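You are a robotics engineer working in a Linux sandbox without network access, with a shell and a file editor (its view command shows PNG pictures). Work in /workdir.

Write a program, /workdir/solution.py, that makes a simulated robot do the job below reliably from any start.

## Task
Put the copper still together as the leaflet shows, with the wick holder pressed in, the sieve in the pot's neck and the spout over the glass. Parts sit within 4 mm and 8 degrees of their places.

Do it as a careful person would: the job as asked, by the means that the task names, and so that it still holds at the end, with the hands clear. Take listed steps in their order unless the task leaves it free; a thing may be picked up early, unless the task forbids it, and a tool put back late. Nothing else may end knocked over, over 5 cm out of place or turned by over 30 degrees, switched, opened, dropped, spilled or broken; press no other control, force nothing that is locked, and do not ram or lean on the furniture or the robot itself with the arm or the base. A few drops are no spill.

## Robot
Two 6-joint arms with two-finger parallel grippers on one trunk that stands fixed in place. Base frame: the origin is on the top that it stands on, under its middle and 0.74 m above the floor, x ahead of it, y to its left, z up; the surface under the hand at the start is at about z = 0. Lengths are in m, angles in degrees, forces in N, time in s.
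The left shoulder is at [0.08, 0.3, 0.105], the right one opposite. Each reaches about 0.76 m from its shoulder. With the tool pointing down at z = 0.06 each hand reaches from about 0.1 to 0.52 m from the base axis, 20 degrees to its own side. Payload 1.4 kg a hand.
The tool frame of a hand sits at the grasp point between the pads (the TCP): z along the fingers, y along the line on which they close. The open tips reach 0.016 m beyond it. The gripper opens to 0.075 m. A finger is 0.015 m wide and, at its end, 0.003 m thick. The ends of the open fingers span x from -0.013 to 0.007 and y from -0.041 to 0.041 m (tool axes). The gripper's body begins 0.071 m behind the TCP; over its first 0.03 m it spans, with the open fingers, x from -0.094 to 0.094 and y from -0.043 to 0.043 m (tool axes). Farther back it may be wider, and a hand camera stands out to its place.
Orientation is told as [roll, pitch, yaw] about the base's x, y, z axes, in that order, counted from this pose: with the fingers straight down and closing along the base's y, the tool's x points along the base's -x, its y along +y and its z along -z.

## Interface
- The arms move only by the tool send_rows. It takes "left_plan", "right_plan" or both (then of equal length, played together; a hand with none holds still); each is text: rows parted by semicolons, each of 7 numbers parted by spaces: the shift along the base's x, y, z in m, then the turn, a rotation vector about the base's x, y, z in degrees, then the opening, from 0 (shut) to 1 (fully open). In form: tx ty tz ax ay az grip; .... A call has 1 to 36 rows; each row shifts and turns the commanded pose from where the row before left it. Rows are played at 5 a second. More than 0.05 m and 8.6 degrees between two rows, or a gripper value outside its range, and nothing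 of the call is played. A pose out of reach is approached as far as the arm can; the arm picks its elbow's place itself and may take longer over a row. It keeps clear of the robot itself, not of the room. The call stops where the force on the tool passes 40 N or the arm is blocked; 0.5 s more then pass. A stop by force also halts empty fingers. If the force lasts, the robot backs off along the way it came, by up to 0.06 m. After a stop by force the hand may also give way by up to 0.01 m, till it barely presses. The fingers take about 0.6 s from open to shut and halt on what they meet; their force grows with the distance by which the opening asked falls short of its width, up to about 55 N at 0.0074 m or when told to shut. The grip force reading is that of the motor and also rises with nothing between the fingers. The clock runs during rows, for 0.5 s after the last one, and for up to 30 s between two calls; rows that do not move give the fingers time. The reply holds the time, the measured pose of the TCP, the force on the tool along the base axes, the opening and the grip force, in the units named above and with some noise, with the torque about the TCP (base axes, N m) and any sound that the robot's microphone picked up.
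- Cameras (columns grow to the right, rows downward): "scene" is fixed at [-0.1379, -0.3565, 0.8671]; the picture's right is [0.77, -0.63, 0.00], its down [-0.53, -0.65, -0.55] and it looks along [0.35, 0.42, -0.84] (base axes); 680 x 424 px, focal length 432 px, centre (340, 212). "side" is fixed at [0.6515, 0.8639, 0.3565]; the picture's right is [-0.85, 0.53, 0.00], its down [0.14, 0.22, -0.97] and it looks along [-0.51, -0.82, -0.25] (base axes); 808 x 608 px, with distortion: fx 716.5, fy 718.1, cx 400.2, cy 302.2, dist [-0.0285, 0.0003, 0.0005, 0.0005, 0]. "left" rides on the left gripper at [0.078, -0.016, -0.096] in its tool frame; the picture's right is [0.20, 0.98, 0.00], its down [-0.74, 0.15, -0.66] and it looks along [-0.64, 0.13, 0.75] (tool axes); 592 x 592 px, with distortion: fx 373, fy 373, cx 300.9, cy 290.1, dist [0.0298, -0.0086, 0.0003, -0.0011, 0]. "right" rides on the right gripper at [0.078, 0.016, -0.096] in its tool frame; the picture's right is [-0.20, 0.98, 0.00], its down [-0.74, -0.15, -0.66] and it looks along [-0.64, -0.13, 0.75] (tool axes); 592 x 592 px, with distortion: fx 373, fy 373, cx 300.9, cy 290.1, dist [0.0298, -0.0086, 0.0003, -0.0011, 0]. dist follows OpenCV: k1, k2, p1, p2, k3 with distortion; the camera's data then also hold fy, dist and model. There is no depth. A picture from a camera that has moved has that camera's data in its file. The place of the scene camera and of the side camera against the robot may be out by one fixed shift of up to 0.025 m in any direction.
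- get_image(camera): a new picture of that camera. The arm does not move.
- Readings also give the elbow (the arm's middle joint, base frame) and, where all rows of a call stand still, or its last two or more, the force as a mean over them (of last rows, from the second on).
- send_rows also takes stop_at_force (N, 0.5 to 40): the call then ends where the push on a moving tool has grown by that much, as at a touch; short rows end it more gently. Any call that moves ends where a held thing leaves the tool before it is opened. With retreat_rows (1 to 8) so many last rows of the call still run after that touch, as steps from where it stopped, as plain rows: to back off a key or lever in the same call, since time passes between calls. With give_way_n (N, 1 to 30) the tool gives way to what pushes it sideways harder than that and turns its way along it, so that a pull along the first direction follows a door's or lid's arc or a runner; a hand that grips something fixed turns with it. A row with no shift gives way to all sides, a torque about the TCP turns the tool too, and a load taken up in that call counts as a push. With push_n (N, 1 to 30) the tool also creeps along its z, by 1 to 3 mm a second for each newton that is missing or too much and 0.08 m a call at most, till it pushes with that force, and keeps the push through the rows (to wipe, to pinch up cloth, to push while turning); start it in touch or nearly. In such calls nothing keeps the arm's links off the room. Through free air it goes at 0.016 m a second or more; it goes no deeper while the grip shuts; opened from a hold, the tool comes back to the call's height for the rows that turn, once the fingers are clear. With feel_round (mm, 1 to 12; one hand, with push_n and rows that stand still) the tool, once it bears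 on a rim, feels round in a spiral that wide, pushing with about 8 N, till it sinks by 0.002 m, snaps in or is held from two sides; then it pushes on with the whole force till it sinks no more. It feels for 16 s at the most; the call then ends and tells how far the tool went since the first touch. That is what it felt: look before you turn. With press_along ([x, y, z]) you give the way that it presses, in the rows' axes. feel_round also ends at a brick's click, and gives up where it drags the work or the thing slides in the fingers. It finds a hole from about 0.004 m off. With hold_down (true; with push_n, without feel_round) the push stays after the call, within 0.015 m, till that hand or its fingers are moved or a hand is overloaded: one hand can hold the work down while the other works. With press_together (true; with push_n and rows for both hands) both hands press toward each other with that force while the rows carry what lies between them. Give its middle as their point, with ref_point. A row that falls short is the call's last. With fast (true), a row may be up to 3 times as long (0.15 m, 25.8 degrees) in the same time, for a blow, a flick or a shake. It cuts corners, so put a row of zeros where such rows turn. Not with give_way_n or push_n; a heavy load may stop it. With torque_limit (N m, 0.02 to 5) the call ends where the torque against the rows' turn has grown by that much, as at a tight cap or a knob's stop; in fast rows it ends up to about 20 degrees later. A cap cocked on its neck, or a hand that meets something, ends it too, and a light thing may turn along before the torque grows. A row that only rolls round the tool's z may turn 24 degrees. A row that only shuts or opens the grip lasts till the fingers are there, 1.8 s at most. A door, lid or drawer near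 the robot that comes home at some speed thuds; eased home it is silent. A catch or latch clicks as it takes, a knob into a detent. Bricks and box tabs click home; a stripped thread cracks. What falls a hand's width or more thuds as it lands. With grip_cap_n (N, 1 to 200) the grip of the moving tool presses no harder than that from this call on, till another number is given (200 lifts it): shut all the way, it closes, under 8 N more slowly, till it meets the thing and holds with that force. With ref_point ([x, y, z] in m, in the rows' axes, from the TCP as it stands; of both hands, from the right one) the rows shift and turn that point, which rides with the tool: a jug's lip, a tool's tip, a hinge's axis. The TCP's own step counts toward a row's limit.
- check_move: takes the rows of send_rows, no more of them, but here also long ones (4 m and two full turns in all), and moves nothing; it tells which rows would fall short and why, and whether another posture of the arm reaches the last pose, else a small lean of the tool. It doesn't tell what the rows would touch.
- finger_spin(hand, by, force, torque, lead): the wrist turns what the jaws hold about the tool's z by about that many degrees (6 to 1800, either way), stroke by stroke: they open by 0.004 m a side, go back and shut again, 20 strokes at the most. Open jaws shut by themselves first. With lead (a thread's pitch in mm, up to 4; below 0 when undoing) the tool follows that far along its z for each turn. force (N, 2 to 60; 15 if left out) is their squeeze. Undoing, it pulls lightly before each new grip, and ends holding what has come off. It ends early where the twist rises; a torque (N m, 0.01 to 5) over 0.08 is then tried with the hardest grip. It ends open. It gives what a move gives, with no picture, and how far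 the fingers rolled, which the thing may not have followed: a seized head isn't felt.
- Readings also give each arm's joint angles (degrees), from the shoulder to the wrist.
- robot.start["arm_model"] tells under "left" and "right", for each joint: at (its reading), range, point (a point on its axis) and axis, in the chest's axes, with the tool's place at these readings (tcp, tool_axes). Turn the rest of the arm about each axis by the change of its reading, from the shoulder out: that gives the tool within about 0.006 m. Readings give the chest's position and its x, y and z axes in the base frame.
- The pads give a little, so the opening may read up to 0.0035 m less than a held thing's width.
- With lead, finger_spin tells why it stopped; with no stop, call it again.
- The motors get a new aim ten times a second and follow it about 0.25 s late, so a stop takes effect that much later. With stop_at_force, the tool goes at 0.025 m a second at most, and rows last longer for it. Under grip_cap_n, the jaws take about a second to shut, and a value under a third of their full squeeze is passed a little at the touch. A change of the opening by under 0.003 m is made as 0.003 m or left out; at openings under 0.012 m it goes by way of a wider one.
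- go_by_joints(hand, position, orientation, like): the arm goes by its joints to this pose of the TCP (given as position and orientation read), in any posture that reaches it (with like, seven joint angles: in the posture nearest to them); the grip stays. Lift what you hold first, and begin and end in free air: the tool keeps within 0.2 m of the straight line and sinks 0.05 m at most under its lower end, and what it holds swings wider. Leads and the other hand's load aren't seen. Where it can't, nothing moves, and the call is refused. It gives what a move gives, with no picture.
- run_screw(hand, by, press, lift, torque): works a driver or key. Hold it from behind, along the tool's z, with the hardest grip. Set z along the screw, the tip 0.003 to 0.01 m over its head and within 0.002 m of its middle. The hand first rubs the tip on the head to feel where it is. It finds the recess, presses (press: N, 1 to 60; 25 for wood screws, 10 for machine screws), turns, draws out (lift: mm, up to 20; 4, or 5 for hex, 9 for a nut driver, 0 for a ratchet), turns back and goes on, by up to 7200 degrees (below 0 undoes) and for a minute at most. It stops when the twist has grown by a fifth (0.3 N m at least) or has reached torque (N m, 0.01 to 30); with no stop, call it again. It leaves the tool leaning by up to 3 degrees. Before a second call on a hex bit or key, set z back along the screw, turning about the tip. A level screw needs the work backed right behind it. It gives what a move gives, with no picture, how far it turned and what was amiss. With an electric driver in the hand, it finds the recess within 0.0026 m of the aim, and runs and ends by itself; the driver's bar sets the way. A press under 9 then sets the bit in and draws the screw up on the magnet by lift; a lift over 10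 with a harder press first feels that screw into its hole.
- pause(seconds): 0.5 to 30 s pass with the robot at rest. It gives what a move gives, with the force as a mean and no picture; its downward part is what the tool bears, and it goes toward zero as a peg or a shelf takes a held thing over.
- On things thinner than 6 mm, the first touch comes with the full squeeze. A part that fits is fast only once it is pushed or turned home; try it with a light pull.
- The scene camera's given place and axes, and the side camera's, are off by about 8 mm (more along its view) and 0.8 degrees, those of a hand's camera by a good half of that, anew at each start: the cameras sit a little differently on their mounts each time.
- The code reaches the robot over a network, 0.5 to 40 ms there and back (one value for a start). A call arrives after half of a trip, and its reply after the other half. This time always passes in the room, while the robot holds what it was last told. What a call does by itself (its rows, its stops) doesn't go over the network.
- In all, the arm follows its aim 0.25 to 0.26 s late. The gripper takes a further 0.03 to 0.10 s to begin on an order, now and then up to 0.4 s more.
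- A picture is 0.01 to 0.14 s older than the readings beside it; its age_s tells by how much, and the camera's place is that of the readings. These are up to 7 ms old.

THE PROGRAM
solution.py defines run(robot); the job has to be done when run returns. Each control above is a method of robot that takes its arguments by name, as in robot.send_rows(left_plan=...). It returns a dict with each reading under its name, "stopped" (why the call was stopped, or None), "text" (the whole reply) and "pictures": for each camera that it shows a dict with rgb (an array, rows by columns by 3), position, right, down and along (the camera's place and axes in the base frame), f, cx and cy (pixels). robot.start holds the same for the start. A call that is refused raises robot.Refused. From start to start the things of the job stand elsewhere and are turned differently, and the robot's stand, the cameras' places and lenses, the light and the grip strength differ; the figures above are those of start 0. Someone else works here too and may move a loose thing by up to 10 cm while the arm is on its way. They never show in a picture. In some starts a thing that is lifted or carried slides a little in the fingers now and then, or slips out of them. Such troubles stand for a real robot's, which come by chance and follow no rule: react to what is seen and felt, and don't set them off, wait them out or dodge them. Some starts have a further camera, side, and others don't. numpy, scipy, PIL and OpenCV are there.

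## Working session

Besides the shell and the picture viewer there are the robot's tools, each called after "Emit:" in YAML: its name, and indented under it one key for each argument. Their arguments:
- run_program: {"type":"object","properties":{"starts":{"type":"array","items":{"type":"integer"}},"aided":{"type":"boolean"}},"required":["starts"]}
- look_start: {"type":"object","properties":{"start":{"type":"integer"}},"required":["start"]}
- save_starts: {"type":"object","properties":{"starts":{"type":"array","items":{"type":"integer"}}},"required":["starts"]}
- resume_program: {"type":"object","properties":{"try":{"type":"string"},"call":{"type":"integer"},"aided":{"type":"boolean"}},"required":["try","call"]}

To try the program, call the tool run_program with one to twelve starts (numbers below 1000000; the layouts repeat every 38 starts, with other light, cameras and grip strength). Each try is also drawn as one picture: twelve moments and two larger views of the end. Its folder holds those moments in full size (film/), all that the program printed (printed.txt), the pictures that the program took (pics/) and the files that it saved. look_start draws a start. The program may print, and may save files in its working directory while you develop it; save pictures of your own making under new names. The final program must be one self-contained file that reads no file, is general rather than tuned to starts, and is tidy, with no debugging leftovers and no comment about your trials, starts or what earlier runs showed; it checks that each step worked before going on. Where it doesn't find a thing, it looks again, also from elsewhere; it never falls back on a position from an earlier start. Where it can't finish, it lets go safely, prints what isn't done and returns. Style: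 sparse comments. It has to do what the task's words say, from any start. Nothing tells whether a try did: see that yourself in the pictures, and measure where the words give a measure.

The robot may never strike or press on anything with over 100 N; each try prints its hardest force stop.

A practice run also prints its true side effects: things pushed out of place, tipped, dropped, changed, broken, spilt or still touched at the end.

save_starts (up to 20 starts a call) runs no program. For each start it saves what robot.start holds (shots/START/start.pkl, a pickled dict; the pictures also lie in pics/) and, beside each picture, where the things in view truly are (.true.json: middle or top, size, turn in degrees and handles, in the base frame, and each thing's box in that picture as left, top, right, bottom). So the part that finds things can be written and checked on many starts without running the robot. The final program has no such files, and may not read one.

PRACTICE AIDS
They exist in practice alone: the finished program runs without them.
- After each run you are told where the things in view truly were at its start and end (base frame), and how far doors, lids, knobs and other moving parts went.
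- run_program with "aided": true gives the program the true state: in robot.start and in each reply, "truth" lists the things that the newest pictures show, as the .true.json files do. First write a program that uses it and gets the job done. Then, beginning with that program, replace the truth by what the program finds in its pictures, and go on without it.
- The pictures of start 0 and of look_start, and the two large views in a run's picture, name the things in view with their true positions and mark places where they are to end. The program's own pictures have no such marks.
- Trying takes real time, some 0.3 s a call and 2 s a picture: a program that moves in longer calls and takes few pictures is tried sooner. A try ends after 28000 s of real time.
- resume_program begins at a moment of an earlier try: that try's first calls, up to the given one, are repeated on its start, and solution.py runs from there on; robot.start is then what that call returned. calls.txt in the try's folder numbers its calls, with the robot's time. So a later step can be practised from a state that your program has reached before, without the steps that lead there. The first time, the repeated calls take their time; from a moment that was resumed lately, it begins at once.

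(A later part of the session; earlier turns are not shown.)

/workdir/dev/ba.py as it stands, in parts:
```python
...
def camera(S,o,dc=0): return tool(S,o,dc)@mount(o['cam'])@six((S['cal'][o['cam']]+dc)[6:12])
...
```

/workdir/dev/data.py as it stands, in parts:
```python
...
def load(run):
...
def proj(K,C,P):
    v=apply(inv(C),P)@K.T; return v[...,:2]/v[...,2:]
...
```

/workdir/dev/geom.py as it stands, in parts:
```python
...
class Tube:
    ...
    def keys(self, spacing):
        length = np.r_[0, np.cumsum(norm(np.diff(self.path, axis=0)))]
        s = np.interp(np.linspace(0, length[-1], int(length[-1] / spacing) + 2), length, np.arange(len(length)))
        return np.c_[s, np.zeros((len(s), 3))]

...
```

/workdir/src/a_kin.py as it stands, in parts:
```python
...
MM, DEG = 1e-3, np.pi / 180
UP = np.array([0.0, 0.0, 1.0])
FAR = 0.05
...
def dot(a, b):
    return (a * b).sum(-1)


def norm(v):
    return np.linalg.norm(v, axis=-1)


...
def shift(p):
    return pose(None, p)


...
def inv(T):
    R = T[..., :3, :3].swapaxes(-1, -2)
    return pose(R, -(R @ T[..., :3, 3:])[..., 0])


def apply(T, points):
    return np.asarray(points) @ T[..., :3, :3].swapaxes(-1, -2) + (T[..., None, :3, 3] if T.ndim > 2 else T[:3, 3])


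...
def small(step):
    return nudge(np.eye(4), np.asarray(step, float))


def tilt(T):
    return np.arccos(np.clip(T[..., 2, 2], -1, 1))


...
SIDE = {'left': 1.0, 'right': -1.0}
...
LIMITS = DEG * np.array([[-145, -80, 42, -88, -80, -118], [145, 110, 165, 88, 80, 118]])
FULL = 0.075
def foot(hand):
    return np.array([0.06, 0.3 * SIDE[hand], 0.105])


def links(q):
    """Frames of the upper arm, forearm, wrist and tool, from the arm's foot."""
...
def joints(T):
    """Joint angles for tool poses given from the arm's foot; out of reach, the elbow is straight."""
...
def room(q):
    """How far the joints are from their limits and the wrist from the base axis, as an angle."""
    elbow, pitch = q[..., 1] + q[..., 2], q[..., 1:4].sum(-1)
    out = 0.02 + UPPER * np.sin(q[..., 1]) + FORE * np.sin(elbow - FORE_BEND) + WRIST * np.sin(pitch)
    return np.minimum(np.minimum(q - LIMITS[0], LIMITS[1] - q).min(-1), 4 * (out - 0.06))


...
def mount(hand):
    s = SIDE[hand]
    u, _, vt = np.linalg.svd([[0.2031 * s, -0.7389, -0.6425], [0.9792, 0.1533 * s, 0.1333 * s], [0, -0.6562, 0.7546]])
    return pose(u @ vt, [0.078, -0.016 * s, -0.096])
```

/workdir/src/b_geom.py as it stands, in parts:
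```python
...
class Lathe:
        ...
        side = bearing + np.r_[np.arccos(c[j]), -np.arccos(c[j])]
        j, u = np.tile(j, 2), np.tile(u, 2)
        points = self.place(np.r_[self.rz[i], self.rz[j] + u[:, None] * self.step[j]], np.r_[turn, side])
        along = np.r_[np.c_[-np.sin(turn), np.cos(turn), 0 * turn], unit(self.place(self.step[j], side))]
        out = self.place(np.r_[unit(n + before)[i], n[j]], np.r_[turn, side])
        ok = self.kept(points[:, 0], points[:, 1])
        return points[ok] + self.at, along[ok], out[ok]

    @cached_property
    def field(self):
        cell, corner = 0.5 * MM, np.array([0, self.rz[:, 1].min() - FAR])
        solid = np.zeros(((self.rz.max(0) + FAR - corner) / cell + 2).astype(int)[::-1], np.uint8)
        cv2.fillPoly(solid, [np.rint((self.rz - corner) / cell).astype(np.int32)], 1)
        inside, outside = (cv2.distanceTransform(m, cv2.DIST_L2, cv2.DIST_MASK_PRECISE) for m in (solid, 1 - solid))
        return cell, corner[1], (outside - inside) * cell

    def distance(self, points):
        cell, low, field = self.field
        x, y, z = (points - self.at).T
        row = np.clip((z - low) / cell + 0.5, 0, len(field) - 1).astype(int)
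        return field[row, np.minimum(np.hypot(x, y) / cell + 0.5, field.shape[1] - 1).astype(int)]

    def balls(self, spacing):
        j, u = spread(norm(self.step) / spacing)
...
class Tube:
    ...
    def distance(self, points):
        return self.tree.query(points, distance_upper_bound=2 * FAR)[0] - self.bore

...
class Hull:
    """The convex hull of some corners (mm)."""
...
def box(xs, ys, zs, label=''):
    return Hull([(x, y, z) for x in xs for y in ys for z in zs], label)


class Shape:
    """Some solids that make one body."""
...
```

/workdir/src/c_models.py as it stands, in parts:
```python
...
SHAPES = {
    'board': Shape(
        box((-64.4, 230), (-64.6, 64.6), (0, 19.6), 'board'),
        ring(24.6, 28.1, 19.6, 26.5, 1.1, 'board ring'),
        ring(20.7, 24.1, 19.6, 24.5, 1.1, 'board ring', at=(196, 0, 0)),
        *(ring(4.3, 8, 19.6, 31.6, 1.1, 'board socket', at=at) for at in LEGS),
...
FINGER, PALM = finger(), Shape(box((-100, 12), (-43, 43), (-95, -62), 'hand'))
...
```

```bash
cd /workdir && sed -n 150,215p dev/geom.py; cat solution.py; cat dev/mont.py; python3 -c "
import pickle
L=pickle.load(open('dev/layouts.pkl','rb'))
print(type(L), len(L)); 
import pprint
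for k,v in L[0].items(): print(k, v)
"; ls start0/pics
```

```text
    def hit(self, eye, rays):
        rate = rays @ self.planes[:, :3].T + 1e-15
        t = -(self.planes[:, :3] @ eye + self.planes[:, 3]) / rate
        near, far = np.where(rate < 0, t, -np.inf).max(1), np.where(rate > 0, t, np.inf).min(1)
        return np.where((near < far) & (near > 0), near, np.inf), np.zeros(len(t), int)

    def edges(self, eye, spacing):
        a, b = self.corners[self.ends.T]
        front = dot(self.faces, (eye - a)[:, None]) > 0
        shown = (front[:, 0] != front[:, 1]) | (front[:, 0] & (dot(self.faces[:, 0], self.faces[:, 1]) < 0.8))
        i, u = spread(norm(b - a) / spacing)
        i, u = i[shown[i]], u[shown[i]]
        return np.c_[self.ends[i], u], unit(b - a)[i], unit(self.faces.sum(1))[i]


def box(xs, ys, zs, label):
    return Hull([(x, y, z) for x in xs for y in ys for z in zs], label)


def cast(solids, eye, rays):
    """Distance to the first face that each ray meets, and that face's solid and number."""
    best, which = np.full(len(rays), np.inf), np.full((len(rays), 2), -1)
    for k, solid in enumerate(solids):
        c = solid.centre - eye
        mid = rays @ c
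        near = np.flatnonzero((c @ c - mid * mid < solid.radius ** 2) & (mid > -solid.radius))
        if len(near):
            t, face = solid.hit(eye, rays[near])
            nearer = t < best[near]
            near = near[nearer]
            best[near], which[near, 0], which[near, 1] = t[nearer], k, face[nearer]
    return best, which


def hidden(solids, eye, points):
    return cast(solids, eye, unit(points - eye))[0] < norm(points - eye) - 0.2 * MM


def edgels(rgb):
    """Sub-pixel edge points: place, normal and contrast."""
    im = cv2.GaussianBlur(np.sqrt(rgb.astype(np.float32) / 255), (0, 0), 0.9)
    im = im @ np.array([[0.4, 1.3, 0.6], [0.5, -1.3, 0.6], [0.2, 0, -1.2]], np.float32)
    gx, gy = cv2.Scharr(im, -1, 1, 0, scale=1 / 32), cv2.Scharr(im, -1, 0, 1, scale=1 / 32)
    xx, yy, xy = dot(gx, gx), dot(gy, gy), dot(gx, gy)
    size = np.sqrt((xx + yy + np.hypot(xx - yy, 2 * xy)) / 2)
    size[:3], size[-3:], size[:, :3], size[:, -3:] = 0, 0, 0, 0
    floor = max(0.005, 2.2 * float(np.median(size)))
    y, x = np.nonzero(size > floor)
    angle = np.arctan2(2 * xy[y, x], xx[y, x] - yy[y, x]) / 2
    n, p, mid = np.c_[np.cos(angle), np.sin(angle)], np.c_[x, y].astype(np.float32), size[y, x]
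    step = n / abs(n).max(1, keepdims=True)
    a, b = sample(size, p - step), sample(size, p + step)
    ok = (mid > a) & (mid >= b) & (np.minimum(a, b) > 0)
    a, b, mid = np.log(a[ok]), np.log(b[ok]), np.log(mid[ok])
    return p[ok] + step[ok] * (0.5 * (a - b) / (a + b - 2 * mid - 1e-9))[:, None], n[ok], np.exp(mid) / floor


def sample(im, p):
    """Bilinear values of a picture at the points p (column, row)."""
    x, y = np.clip(p[..., 0], 0, im.shape[1] - 1.001), np.clip(p[..., 1], 0, im.shape[0] - 1.001)
    i, j = y.astype(int), x.astype(int)
    u, v = x - j, y - i
    if im.ndim == 3:
        u, v = u[..., None], v[..., None]
    return (im[i, j] * (1 - u) + im[i, j + 1] * u) * (1 - v) + (im[i + 1, j] * (1 - u) + im[i + 1, j + 1] * u) * v
import sys; sys.path.insert(0,'/workdir/dev')
from ex import *
np.set_printoptions(precision=1,suppress=True,linewidth=170,floatmode='fixed',sign=' ')
def run(robot):
    e=Ex(robot); rng=np.random.default_rng(0); h='left'
    HOME=np.radians([0,10,70,60,0,0])
    e.goq(h,np.radians([0,15,70,70,0,0])); e.goq(h,HOME,still=3)
    up=lambda T,z:pose(None,[0,0,z])@T
    def err(r,T):
        P=read_pose(r,h); return np.r_[(P[:3,3]-T[:3,3])*1e3,np.degrees(rotvec(P[:3,:3]@T[:3,:3].T))]
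    for T in (pose(rot([0,0,-.3])@rot([0,-.9,0])@DOWN,[.38,.2,.28]),pose(rot([0,0,-.3])@rot([0,-.25,0])@DOWN,[.33,.2,.16])):
        q=ik(h,T)[0]; print('POSE',np.degrees(q)); e.goq(h,ik(h,up(T,.02))[0])
        for n in (3,8):
            dq=np.zeros(6); print('ILC rows',n)
            def path(z0,z1,n): return [fk(h,ik(h,up(T,z))[0]+dq) for z in np.linspace(z0,z1,n+1)[1:]]
            for it in range(5):
                e.rows(h,path(0,.025,2),still=0); r=e.rows(h,path(.025,0,n),still=0); print(it,err(r,T))
                if it<3: dq+=(q-ik(h,read_pose(r,h))[0])*(1 if it==0 else .6)
            print('bias',np.degrees(dq)*10)
            for z in (.003,.006,.009,.012):
                r=e.rows(h,path(.003-z,-z,1),still=0); print(' on',z,err(r,up(T,-z)))
            for z in (.004,.008):
                e.rows(h,path(0,.025,2),still=0); r=e.rows(h,path(.025,-z,n+1),still=0); print(' thru',z,err(r,up(T,-z)))
        print('integrate')
        for rep in range(2):
            G=up(T,0); G[:3,3]+=rng.normal(0,.003,3); qg=ik(h,G)[0]; qc=qg.copy(); o=[]
            for it in range(7):
                r=e.rows(h,[fk(h,qc)],still=0); x=err(r,G); o.append(x[:3]); d=qg-ik(h,read_pose(r,h))[0]
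                lag=qc-(qg-d); band=np.radians([.25,.6,.4,.5,.45,.45])
                qc=np.where(abs(d)>np.radians(.1),np.where(lag*np.sign(d)>band*.6,qc+d*.8,qg+np.sign(d)*band),qc)
            print(*o)
import cv2,numpy as np,glob,sys
def mont(ims,cols,out,size=None,labels=None):
    o=[]
    for i,im in enumerate(ims):
        if isinstance(im,str): im=cv2.imread(im)
        im=np.ascontiguousarray(im)
        if size: im=cv2.resize(im,size if isinstance(size,tuple) else (size,size),interpolation=cv2.INTER_AREA if (size if not isinstance(size,tuple) else size[0])<im.shape[1] else cv2.INTER_CUBIC)
        if labels: cv2.putText(im,str(labels[i]),(4,18),0,.6,(0,255,0),2)
        o.append(im)
    while len(o)%cols: o.append(0*o[0])
    cv2.imwrite(out,np.vstack([np.hstack(o[i:i+cols]) for i in range(0,len(o),cols)]))
if __name__=='__main__':
    f=sys.argv[4:]
    mont([cv2.imread(x)[::-1,::-1] if ('left' in x or 'right' in x) else cv2.imread(x) for x in f],int(sys.argv[2]),sys.argv[1],int(sys.argv[3]),[x.split('/')[-1][:-4] for x in f])
<class 'dict'> 38
spirit burner {'name': 'spirit burner', 'centre': [0.197, 0.389, 0.015], 'size': [0.048, 0.048, 0.03], 'yaw': 69.0, 'tilt': 0, 'foot_top_z': [0.0, 0.03]}
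iron trivet {'name': 'iron trivet', 'centre': [0.295, 0.432, 0.034], 'size': [0.095, 0.096, 0.068], 'yaw': -178.0, 'tilt': 0, 'foot_top_z': [0.0, 0.068], 'box': [545, -16, 606, 134]}
copper pot {'name': 'copper pot', 'centre': [0.442, 0.19, 0.045], 'size': [0.097, 0.097, 0.09], 'yaw': -54.0, 'tilt': 0, 'foot_top_z': [0.0, 0.09], 'box': [-5, 114, 190, 320]}
herb sieve {'name': 'herb sieve', 'centre': [0.469, 0.328, 0.019], 'size': [0.04, 0.04, 0.037], 'yaw': -72.0, 'tilt': 0, 'foot_top_z': [0.0, 0.037], 'box': [293, 245, 349, 308]}
copper column {'name': 'copper column', 'centre': [0.301, 0.331, 0.029], 'size': [0.047, 0.047, 0.057], 'yaw': -139.0, 'tilt': 0, 'foot_top_z': [0.0, 0.057], 'box': [377, -15, 539, 52]}
copper onion dome {'name': 'copper onion dome', 'centre': [0.185, 0.478, 0.037], 'size': [0.06, 0.06, 0.074], 'yaw': -72.0, 'tilt': 0, 'foot_top_z': [0.0, 0.074]}
small glass {'name': 'small glass', 'centre': [0.142, -0.232, 0.02], 'size': [0.04, 0.04, 0.04], 'yaw': -20.0, 'tilt': 0, 'foot_top_z': [0.0, 0.04]}
copper cooling pail {'name': 'copper cooling pail', 'centre': [0.366, -0.214, 0.045], 'size': [0.1, 0.074, 0.09], 'yaw': -148.0, 'tilt': 0, 'foot_top_z': [0.0, 0.09]}
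copper coil {'name': 'copper coil', 'centre': [0.176, 0.186, 0.024], 'size': [0.056, 0.056, 0.122], 'yaw': 177.0, 'tilt': 90, 'foot_top_z': [-0.012, 0.061]}
swan neck pipe {'name': 'swan neck pipe', 'centre': [0.47, -0.135, 0.077], 'size': [0.151, 0.021, 0.133], 'yaw': -90.0, 'tilt': 0, 'foot_top_z': [0.01, 0.143]}
round thermometer {'name': 'round thermometer', 'centre': [0.447, -0.002, 0.016], 'size': [0.03, 0.03, 0.031], 'yaw': -55.0, 'tilt': 0, 'foot_top_z': [0.0, 0.031]}
wick holder {'name': 'wick holder', 'centre': [0.388, -0.062, 0.011], 'size': [0.022, 0.022, 0.028], 'yaw': -98.0, 'tilt': 90, 'foot_top_z': [0.0, 0.022]}
leaflet {'name': 'leaflet', 'centre': [0.634, 0.145, 0.133], 'size': [0.42, 0.193, 0.265], 'yaw': -91.0, 'tilt': 0, 'foot_top_z': [0.0, 0.265], 'box': [-7, 297, 331, 598]}
000_left.json
000_left.png
000_right.json
000_right.png
000_scene.json
000_scene.png
000_side.json
000_side.png
```

View /workdir/start0/pics/000_scene.png

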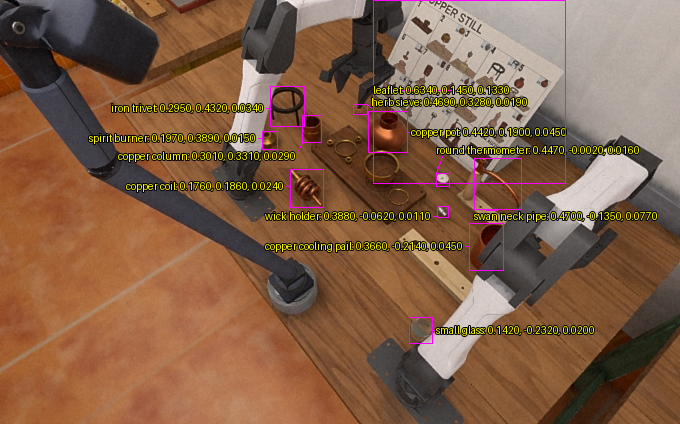

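```bash
cd /workdir && cat > tmp/plot.py <<'E'
import pickle,cv2,numpy as np
L=pickle.load(open('dev/layouts.pkl','rb'))
short={'spirit burner':'B','iron trivet':'Tr','copper pot':'Pot','herb sieve':'S','copper column':'Col','copper onion dome':'D','small glass':'G','copper cooling pail':'Pail','copper coil':'Coil','swan neck pipe':'pipe','round thermometer':'th','wick holder':'w'}
ims=[]
s=260
for k in range(38):
    im=np.full((220,380,3),255,'u1')
    P=lambda x,y:(int(200-y*s),int(185-x*s))
    for y in(-.3,.3): cv2.circle(im,P(.06,y),int(.045*s),(128,128,128),-1)
    cv2.circle(im,P(0,0),int(.055*s),(128,128,128),-1)
    c=L[k]['swan neck pipe']['centre']; x0,y0=c[0]-.14,c[1]+.36
    cv2.rectangle(im,P(x0+.065,y0+.065),P(x0-.065,y0-.23),(0,80,160),1)
    cv2.rectangle(im,P(x0-.033,y0-.28),P(x0-.078,y0-.48),(0,160,160),1)
    cv2.rectangle(im,P(x0+.158,y0-.275),P(x0+.122,y0-.445),(0,160,160),1)
    for n,t in L[k].items():
        if n in short and n!='swan neck pipe':
            p=P(*t['centre'][:2]); cv2.circle(im,p,int(max(t['size'][:2])/2*s),(0,0,255),1); cv2.putText(im,short[n],(p[0]-6,p[1]+3),0,.3,(0,0,0),1)
        if n=='leaflet': cv2.rectangle(im,P(t['centre'][0]-.096,t['centre'][1]-.21),P(t['centre'][0]+.096,t['centre'][1]+.21),(0,160,0),1)
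    cv2.putText(im,str(k),(2,14),0,.5,(255,0,0),2); im[-1]=0; im[:,-1]=0
    ims.append(im)
ims+=[ims[0]*0]*2
cv2.imwrite('tmp/a.png',np.vstack([np.hstack(ims[i:i+5]) for i in range(0,40,5)]))
E
python3 tmp/plot.py
```

```text
(no output)
```

View /workdir/tmp/a.png

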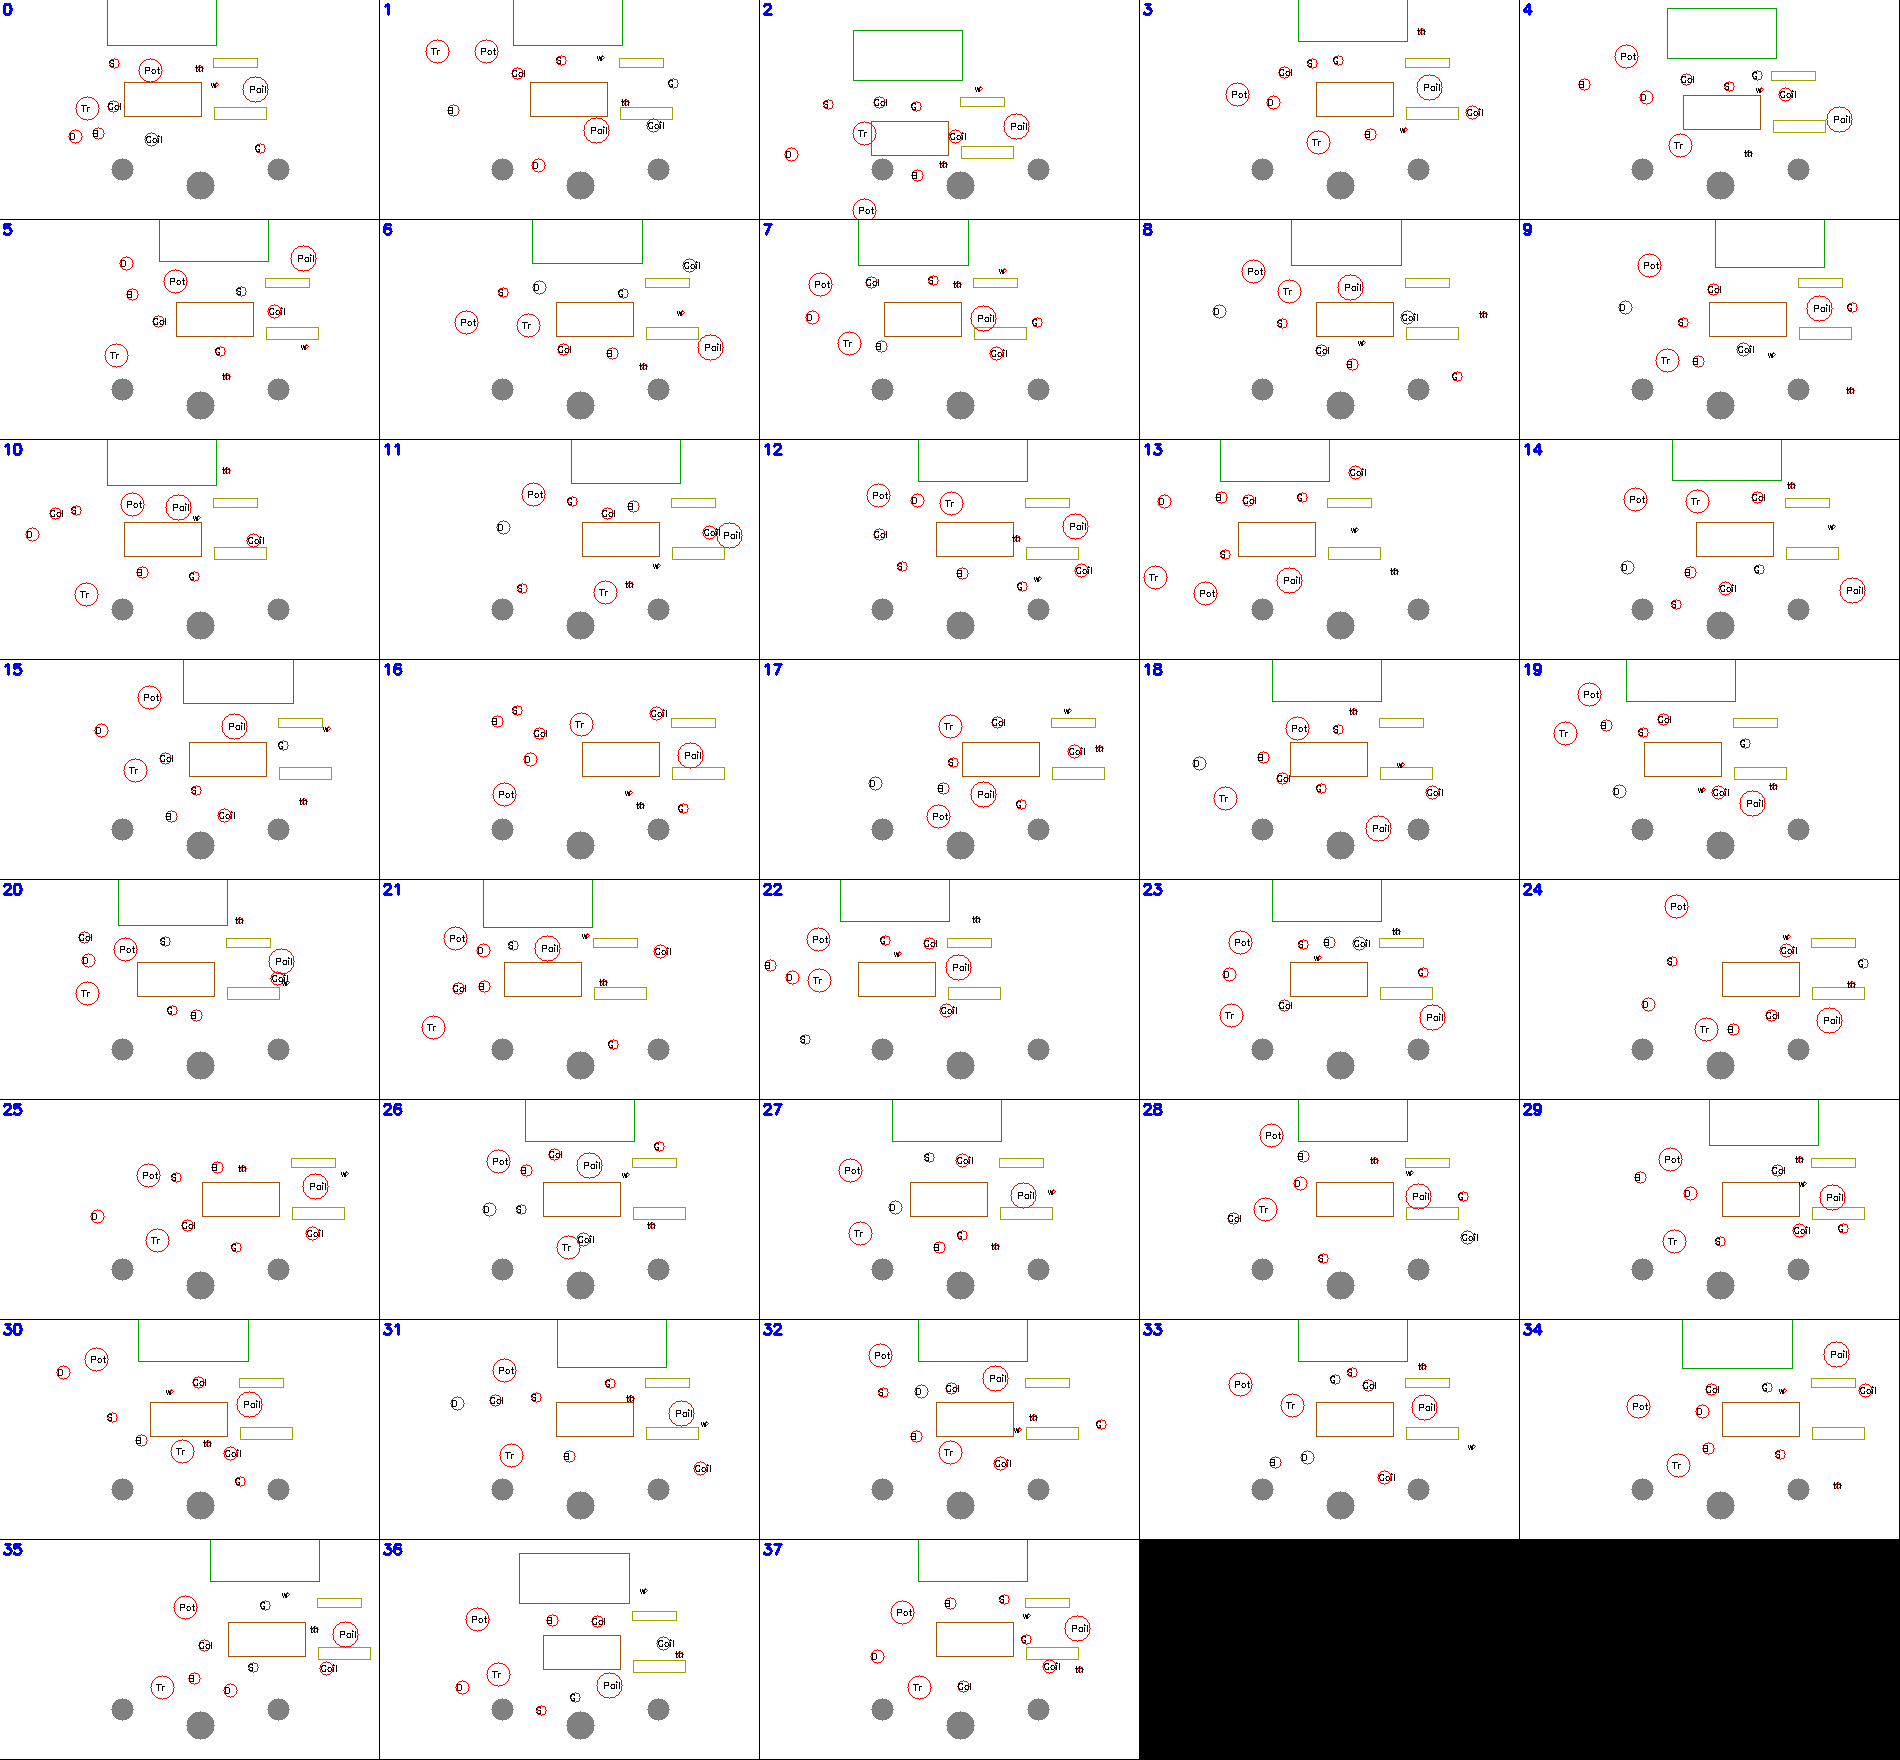

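```bash
cd /workdir && python3 - <<'E'
import re
s=open('src/b_geom.py').read()
old=s[s.index("    @cached_property\n    def balls(self):"):s.index("    @cached_property\n    def classes")]
new='''    @cached_property
    def balls(self):
        spacing = 4 * MM + self.radius / 7
        balls = np.concatenate([s.balls(spacing) for s in self.solids])
        balls = balls[np.argsort(-norm(balls[:, :3] - self.centre))]
        return balls[np.unique(np.rint(balls[:, :3] / spacing), axis=0, return_index=True)[1]]

'''
s=s.replace(old,new)
open('src/b_geom.py','w').write(s)
E
cat > src/d_world.py <<'E'
from c_models import *


# ---------------------------------------------------------------- the robot's body

def balls_of(*rows):
    return np.array([ball for row in rows for ball in row], float) * MM


LINK_BALLS = [
    balls_of([(0, 0, z, 36) for z in (70, 115, 160, 205)], [(0, 0, 264, 48)]),
    balls_of([(-35, 0, 15, 42), (-60, 0, 55, 36), (-60, 0, 245, 42)], [(-60, 0, z, 32) for z in (95, 130, 165, 200)]),
    balls_of([(0, 0, 40, 38), (-48, 0, 74, 44), (0, 0, 74, 38)]),
    balls_of([(-44, 0, -115, 33), (-44, 0, -148, 33)],
             [(x, y, -83, 19) for x in (-84, -58, -32, -6) for y in (-30, 0, 30)])]
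CAMERA_BALLS = balls_of([(0, -8, -130, 12), (25, -11, -125, 10), (50, -14, -119, 10), (86, -18, -107, 22)])
FINGER_BALLS = balls_of(*([(x, r, z, r) for x in xs] for z, r, xs in (
    (14, 2.3, (-3, 4)), (7, 2.5, (-9, -2, 5)), (0, 3, (-13, -4, 5)), (-8, 3.7, (-18, -7, 4)), (-17, 5, (-23, -10, 3)),
    (-29, 7.5, (-30, -14, 2)), (-44, 10.5, (-37, -18, 0)), (-60, 13, (-88, -66, -44, -22, 0)))))
FOOT_BALLS = balls_of([(0, 0, -75, 45), (0, 0, -35, 45), (0, 0, 0, 62)])
MAST_BALLS = balls_of([(0, 0, 25, 60), (0, 0, 70, 50), (-60, 0, 780, 130)],
                      [(-170 * t, 0, 100 + 500 * t, 28) for t in np.linspace(0, 1, 14)])
PLATE = Shape(box((-36, 36), (-100, 100), (0, 8)))
ARM_DOUBT = np.r_[[0.025] * 6, [4 * MM] * 3, [0.008] * 3, [6 * MM] * 3, [0.01] * 3, [0.6 * MM] * 3, [0.002] * 3]


class Arm:
    """An arm: its motor angles, and the errors of its joints, camera, foot and present posture."""

    def __init__(self, hand):
        self.hand, self.error = hand, np.zeros(24)
        self.q, self.gap, self.load = np.zeros(6), FULL, None

    def base(self, error):
        return shift(foot(self.hand)) @ small(error[..., 12:18])

    def frames(self, q=None, error=None):
        error = self.error if error is None else error
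        *rest, tool = (self.base(error) @ T for T in links((self.q if q is None else q) + error[..., :6]))
        return *rest, tool @ small(error[..., 18:])

    def tool(self, q=None, error=None):
        return self.frames(q, error)[-1]

    def lens(self, error=None):
        return mount(self.hand) @ small((self.error if error is None else error)[..., 6:12])

    def solve(self, T):
        return joints(inv(self.base(self.error)) @ T @ inv(small(self.error[18:]))) - self.error[:6]

    def hand_balls(self, gap):
        finger = FINGER_BALLS + [0, gap / 2, 0, 0]
        return np.r_[LINK_BALLS[3], CAMERA_BALLS * [1, SIDE[self.hand], 1, 1], finger, finger * [1, -1, 1, 1]]

    def balls(self, q, gap, extra=np.zeros((0, 4))):
        sets = [*LINK_BALLS[:3], np.r_[self.hand_balls(gap), extra]]
        points = np.concatenate([apply(T, b[:, :3]) for T, b in zip(self.frames(q), sets)], -2)
        return points, np.concatenate(sets)[:, 3]


# ---------------------------------------------------------------- the scene

def block(xs, ys, zs):
    return Shape(box(*(np.array(span) / MM for span in (xs, ys, zs))))


LEAFLET_ROOM = Shape(Hull([(x, y, z) for x in (-212, 212) for y, z in ((-100, 0), (50, 265), (100, 265), (100, 0))], ''),
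                     box((-2000, 2000), (100, 400), (0, 1000)))
BESIDE_BOARD = [block((-1.5, -0.66), (-1, 1), (0, 0.35)), block((0.85, 1.5), (-1, 1), (0, 0.35))]
BEYOND_SHOULDERS = [block((-1, 1), (0.53, 1.5), (0, 0.3)), block((-1, 1), (-1.5, -0.53), (0, 0.3))]
AHEAD = Shape(Hull([(x, y, z) for y in (-900, 900) for x, z in ((390, 0), (540, 270), (900, 270), (900, 0))], ''),
              box((590, 900), (-900, 900), (0, 1000)))
TALLEST = 0.145


def separation(a, ra, b, rb):
    """The least gap between two sets of balls, for each row of the first."""
    square = dot(a, a)[..., None] + dot(b, b) - 2 * a @ b.swapaxes(-1, -2)
    return (np.sqrt(np.maximum(square, 0)) - ra[:, None] - rb).min((-1, -2))


class World:
    """Where everything is thought to be. A held thing's pose is kept in the frame of the tool."""

    def __init__(self):
        self.arms = {hand: Arm(hand) for hand in SIDE}
        self.poses = {}
        self.floor = TALLEST
        sizes = {**dict.fromkeys(SIDE, 24), **dict.fromkeys(SHAPES, 6)}
        ends = np.cumsum(list(sizes.values()))
        self.slots = {key: np.arange(end - size, end) for (key, size), end in zip(sizes.items(), ends)}
        self.cov = np.diag(np.r_[ARM_DOUBT, ARM_DOUBT, np.ones(6 * len(SHAPES))] ** 2)

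    def holder(self, name):
        return next((arm for arm in self.arms.values() if arm.load == name), None)

    def other(self, arm):
        return next(a for a in self.arms.values() if a is not arm)

    def where(self, name):
        arm = self.holder(name)
        return arm.tool() @ self.poses[name] if arm else self.poses[name]

    def centre(self, name):
        return apply(self.where(name), SHAPES[name].centre)

    def put(self, name, T, doubt):
        slot = self.slots[name]
        self.poses[name] = T
        self.cov[slot], self.cov[:, slot] = 0, 0
        self.cov[slot, slot] = np.square(doubt)

    def obstacles(self, without):
        found = [(LEAFLET_ROOM if name == 'leaflet' else SHAPES[name], self.where(name))
                 for name in self.poses if name not in without]
        found += [(PLATE, shift(foot(hand) * [1, 1, 0])) for hand in SIDE]
        if 'board' in self.poses:
            found += [(shape, self.poses['board']) for shape in BESIDE_BOARD]
        else:
            found += [(shape, np.eye(4)) for shape in BEYOND_SHOULDERS]
        return found if 'leaflet' in self.poses else found + [(AHEAD, np.eye(4))]

    def gaps(self, points, radii, without=()):
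        """The distance of each ball from the table and the things on it."""
        flat, r = points.reshape(-1, 3), np.broadcast_to(radii, points.shape[:-1]).ravel()
        gap = np.minimum(flat[:, 2] - r - self.floor, FAR)
        for shape, T in self.obstacles(without):
            centre, half = apply(T, shape.centre), abs(T[:3, :3]) @ (shape.high - shape.low) / 2
            near = np.flatnonzero(abs(flat[:, 2] - centre[2]) < half[2] + r + gap)
            for k in (1, 0):
                near = near[abs(flat[near, k] - centre[k]) < half[k] + r[near] + gap[near]]
            if len(near):
                gap[near] = np.minimum(gap[near], shape.distance(apply(inv(T), flat[near])) - r[near])
        return gap.reshape(points.shape[:-1])

    def clearance(self, arm, q, gap, without=(), load=None, alone=False):
        """How far the arm keeps from everything in each posture. A load is a name and its pose in the tool."""
        extra = np.zeros((0, 4))
        if load:
            extra = SHAPES[load[0]].balls
            extra, without = np.c_[apply(load[1], extra[:, :3]), extra[:, 3]], (*without, load[0])
        points, radii = arm.balls(q, gap, extra)
        upper, hand = len(LINK_BALLS[0]), sum(map(len, LINK_BALLS[:3]))
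        fine = np.where(radii < 6 * MM, 2 * MM, 0)
        best = (self.gaps(points[:, upper:], radii[upper:], without) + fine[upper:]).min(1)
        other = self.other(arm)
        fixed = [MAST_BALLS, FOOT_BALLS + [*foot(other.hand), 0]]
        if not alone:
            fixed.append(np.column_stack(other.balls(other.q, other.gap))[:hand + 18])
            fixed.append([[*other.tool()[:3, 3], 0.05]])
        fixed, own = np.concatenate(fixed), FOOT_BALLS + [*foot(arm.hand), 0]
        some = np.flatnonzero((radii > 0.01) | (np.arange(len(radii)) % 5 == 0))
        far = some[some >= hand]
        body = np.minimum(separation(points[:, some], radii[some], fixed[:, :3], fixed[:, 3]),
                          separation(points[:, far], radii[far], own[:, :3], own[:, 3]))
        body = np.minimum(body, separation(points[:, far], radii[far], points[:, :upper], radii[:upper]))
        return np.minimum(best, body - 0.01)

    def cast(self, eye, rays, without=()):
        """Distance and class of what each ray meets first."""
        best, kind = np.full(len(rays), np.inf), np.zeros(len(rays), int)
        bodies = [(SHAPES[name], self.where(name)) for name in self.poses if name not in without]
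        for arm in self.arms.values():
            bodies += [(PALM, arm.tool()), *((FINGER, T) for T in fingers(arm.tool(), arm.gap))]
        for shape, T in bodies:
            c = apply(T, shape.centre) - eye
            mid = rays @ c
            near = np.flatnonzero((c @ c - mid * mid < shape.radius ** 2) & (mid > -shape.radius))
            if len(near):
                t, face = shape.cast(T, eye, rays[near])
                nearer = t < best[near]
                best[near[nearer]], kind[near[nearer]] = t[nearer], face[nearer]
        return best, kind

    def behind_robot(self, arm, eye, rays, reach):
        """Which rays meet the mast, a foot or the other arm within their reach."""
        other = self.other(arm)
        balls = np.r_[np.column_stack(other.balls(other.q, other.gap))[:sum(map(len, LINK_BALLS)) + 4], MAST_BALLS,
                      np.column_stack(arm.balls(arm.q, arm.gap))[:len(LINK_BALLS[0])],
                      np.concatenate([FOOT_BALLS + [*foot(hand), 0] for hand in SIDE])]
        c = balls[:, :3] - eye
        mid = rays @ c.T
        return ((mid > 0) & (mid < reach[:, None]) & (dot(c, c) - mid * mid < (balls[:, 3] + 4 * MM) ** 2)).any(1)


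def fingers(tool, gap):
    return [tool @ shift([0, s * gap / 2, 0]) @ np.diag([1.0, s, 1, 1]) for s in (1, -1)]


# ---------------------------------------------------------------- paths

LEVER = np.array([0.45, 0.45, 0.35, 0.25, 0.2, 0.12])


def travel(a, b):
    return norm((a - b) * LEVER)


def route(world, arm, goal, gap, rng):
    """Postures that lead to the goal with as wide a berth as can be had, or None."""
    load = (arm.load, world.poses[arm.load]) if arm.load else None
    ends = np.array([arm.q, goal])
    at_ends, room_at_ends = world.clearance(arm, ends, gap, load=load), room(ends)
    leaning = tilt(arm.tool(ends) @ load[1]).max() + 35 * DEG if load else None

    def free(q, berth):
        away = travel(q[:, None], ends)
        ok = room(q) > min(room_at_ends.min() - 0.01, 0.03)
        ok &= world.clearance(arm, q, gap, load=load) > np.minimum((at_ends - 2 * MM + 0.15 * away).min(1), berth)
        return ok & (tilt(arm.tool(q) @ load[1]) < leaning) if load else ok

    def passable(a, b, berth):
        return free(np.linspace(a, b, int(travel(a, b) / 0.01) + 2), berth).all()

    for berth, count in ((0.035, 60), (0.025, 150), (0.015, 250)):
        if passable(*ends, berth):
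            return [goal]
        near = ends[0] + np.clip(rng.uniform(-0.4, 1.4, (4 * count, 1)), 0, 1) * (ends[1] - ends[0])
        wander = near + rng.normal(0, 1, near.shape) * rng.uniform(0.05, 0.6, (len(near), 1)) - [0, 0.15, 0.1, 0, 0, 0]
        moved = rng.normal(0, 0.05, (len(near), 3)) + rng.uniform(0, 0.12, (len(near), 1)) * UP
        raised = arm.solve(shift(moved) @ arm.tool(near))
        nodes = np.clip(np.where(rng.random((len(near), 1)) < 0.5, wander, raised), LIMITS[0] + 0.06, LIMITS[1] - 0.06)
        nodes = np.r_[ends, nodes[free(nodes, berth + 5 * MM)][:count]]
        length = travel(nodes[:, None], nodes)
        cost, checked = length + 0.4 * length ** 2 + 0.08, set()
        for _ in range(2 * count):
            before = dijkstra(cost, indices=1, return_predecessors=True)[1]
            if before[0] < 0:
                break
            path = [0]
            while path[-1] != 1:
                path.append(before[path[-1]])
            for i, j in zip(path, path[1:]):
                if (i, j) not in checked and not passable(nodes[i], nodes[j], berth):
                    cost[i, j] = cost[j, i] = 0
                    break
                checked.add((i, j))
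            else:
                return list(nodes[path[1:]])
    return None
E
cat > build.py <<'E'
"""Concatenates src/*.py into one file."""
import glob,re,sys,os
def source(upto=None):
    out=[]
    for f in sorted(glob.glob('/workdir/src/[a-z]_*.py')):
        if upto and os.path.basename(f)[0]>upto: break
        out.append(re.sub(r'^from [a-z]_\w+ import \*\n+','',open(f).read()).rstrip('\n'))
    return '\n\n\n'.join(out)+'\n'
if __name__=='__main__':
    open(sys.argv[1] if len(sys.argv)>1 else '/workdir/dev/still.py','w').write(source())
E
python3 build.py && cd dev && python3 - <<'E'
from still import *
import pickle,time
print({k:len(s.balls) for k,s in SHAPES.items()})
import data,ba
SS=pickle.load(open('../tmp/SS.pkl','rb'))
S=SS[1]
# are truth boxes made with the true camera?
for o in S['V'][::6]:
    C=ba.camera(S,o)
    for t in o['truth']:
        if 'box' in t and t['tilt']==0 and t['name'] in('copper pot','spirit burner','small glass','copper column'):
            c=np.array([[x,y,z] for x in(-.5,.5) for y in(-.5,.5) for z in(-.5,.5)])*t['size']@ba.Rz(t['yaw']).T+t['centre']
            f=lambda C:(lambda uv:np.r_[uv.min(0),uv.max(0)])(data.proj(o['K'],C,c))
            print(t['name'],t['box'],f(C).round(),f(o['C']).round())
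E
```

```text
{'board': 47, 'strip': 11, 'rack': 42, 'leaflet': 4, 'burner': 95, 'wick': 43, 'trivet': 68, 'pot': 263, 'sieve': 32, 'column': 114, 'dome': 115, 'glass': 93, 'pail': 189, 'coil': 52, 'pipe': 16, 'thermometer': 40}
```

```bash
cd /workdir/dev && python3 - <<'E'
import pickle,time,numpy as np
import data,ba
SS=pickle.load(open('../tmp/SS.pkl','rb'))
print([len(S['V']) for S in SS])
S=SS[1]
o=S['V'][3]; print(o['truth'][:3], o['pic'].keys())
n=0
for S in SS:
  for o in S['V']:
    C=ba.camera(S,o)
    for t in o['truth']:
        if 'box' in t and t['tilt']==0 and t['name'] in('copper pot','spirit burner','small glass','copper column') and n<16:
            c=np.array([[x,y,z] for x in(-.5,.5) for y in(-.5,.5) for z in(-.5,.5)])*t['size']@ba.Rz(t['yaw']).T+t['centre']
            f=lambda C:(lambda uv:np.r_[uv.min(0),uv.max(0)])(data.proj(o['K'],C,c))
            print(t['name'],t['box'],f(C).round(),f(o['C']).round()); n+=1
E
```

```text
[142, 24]
[{'name': 'spirit burner', 'centre': [0.197, -0.01, 0.015], 'size': [0.048, 0.048, 0.03], 'yaw': -177.0, 'tilt': 0, 'foot_top_z': [0.0, 0.03]}, {'name': 'iron trivet', 'centre': [0.467, 0.034, 0.034], 'size': [0.095, 0.096, 0.068], 'yaw': 169.0, 'tilt': 0, 'foot_top_z': [0.0, 0.068]}, {'name': 'copper pot', 'centre': [0.5, 0.312, 0.045], 'size': [0.097, 0.097, 0.09], 'yaw': 146.0, 'tilt': 0, 'foot_top_z': [0.0, 0.09]}] dict_keys(['position', 'right', 'down', 'along', 'f', 'cx', 'cy', 'fy', 'dist', 'model', 'age_s'])
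```

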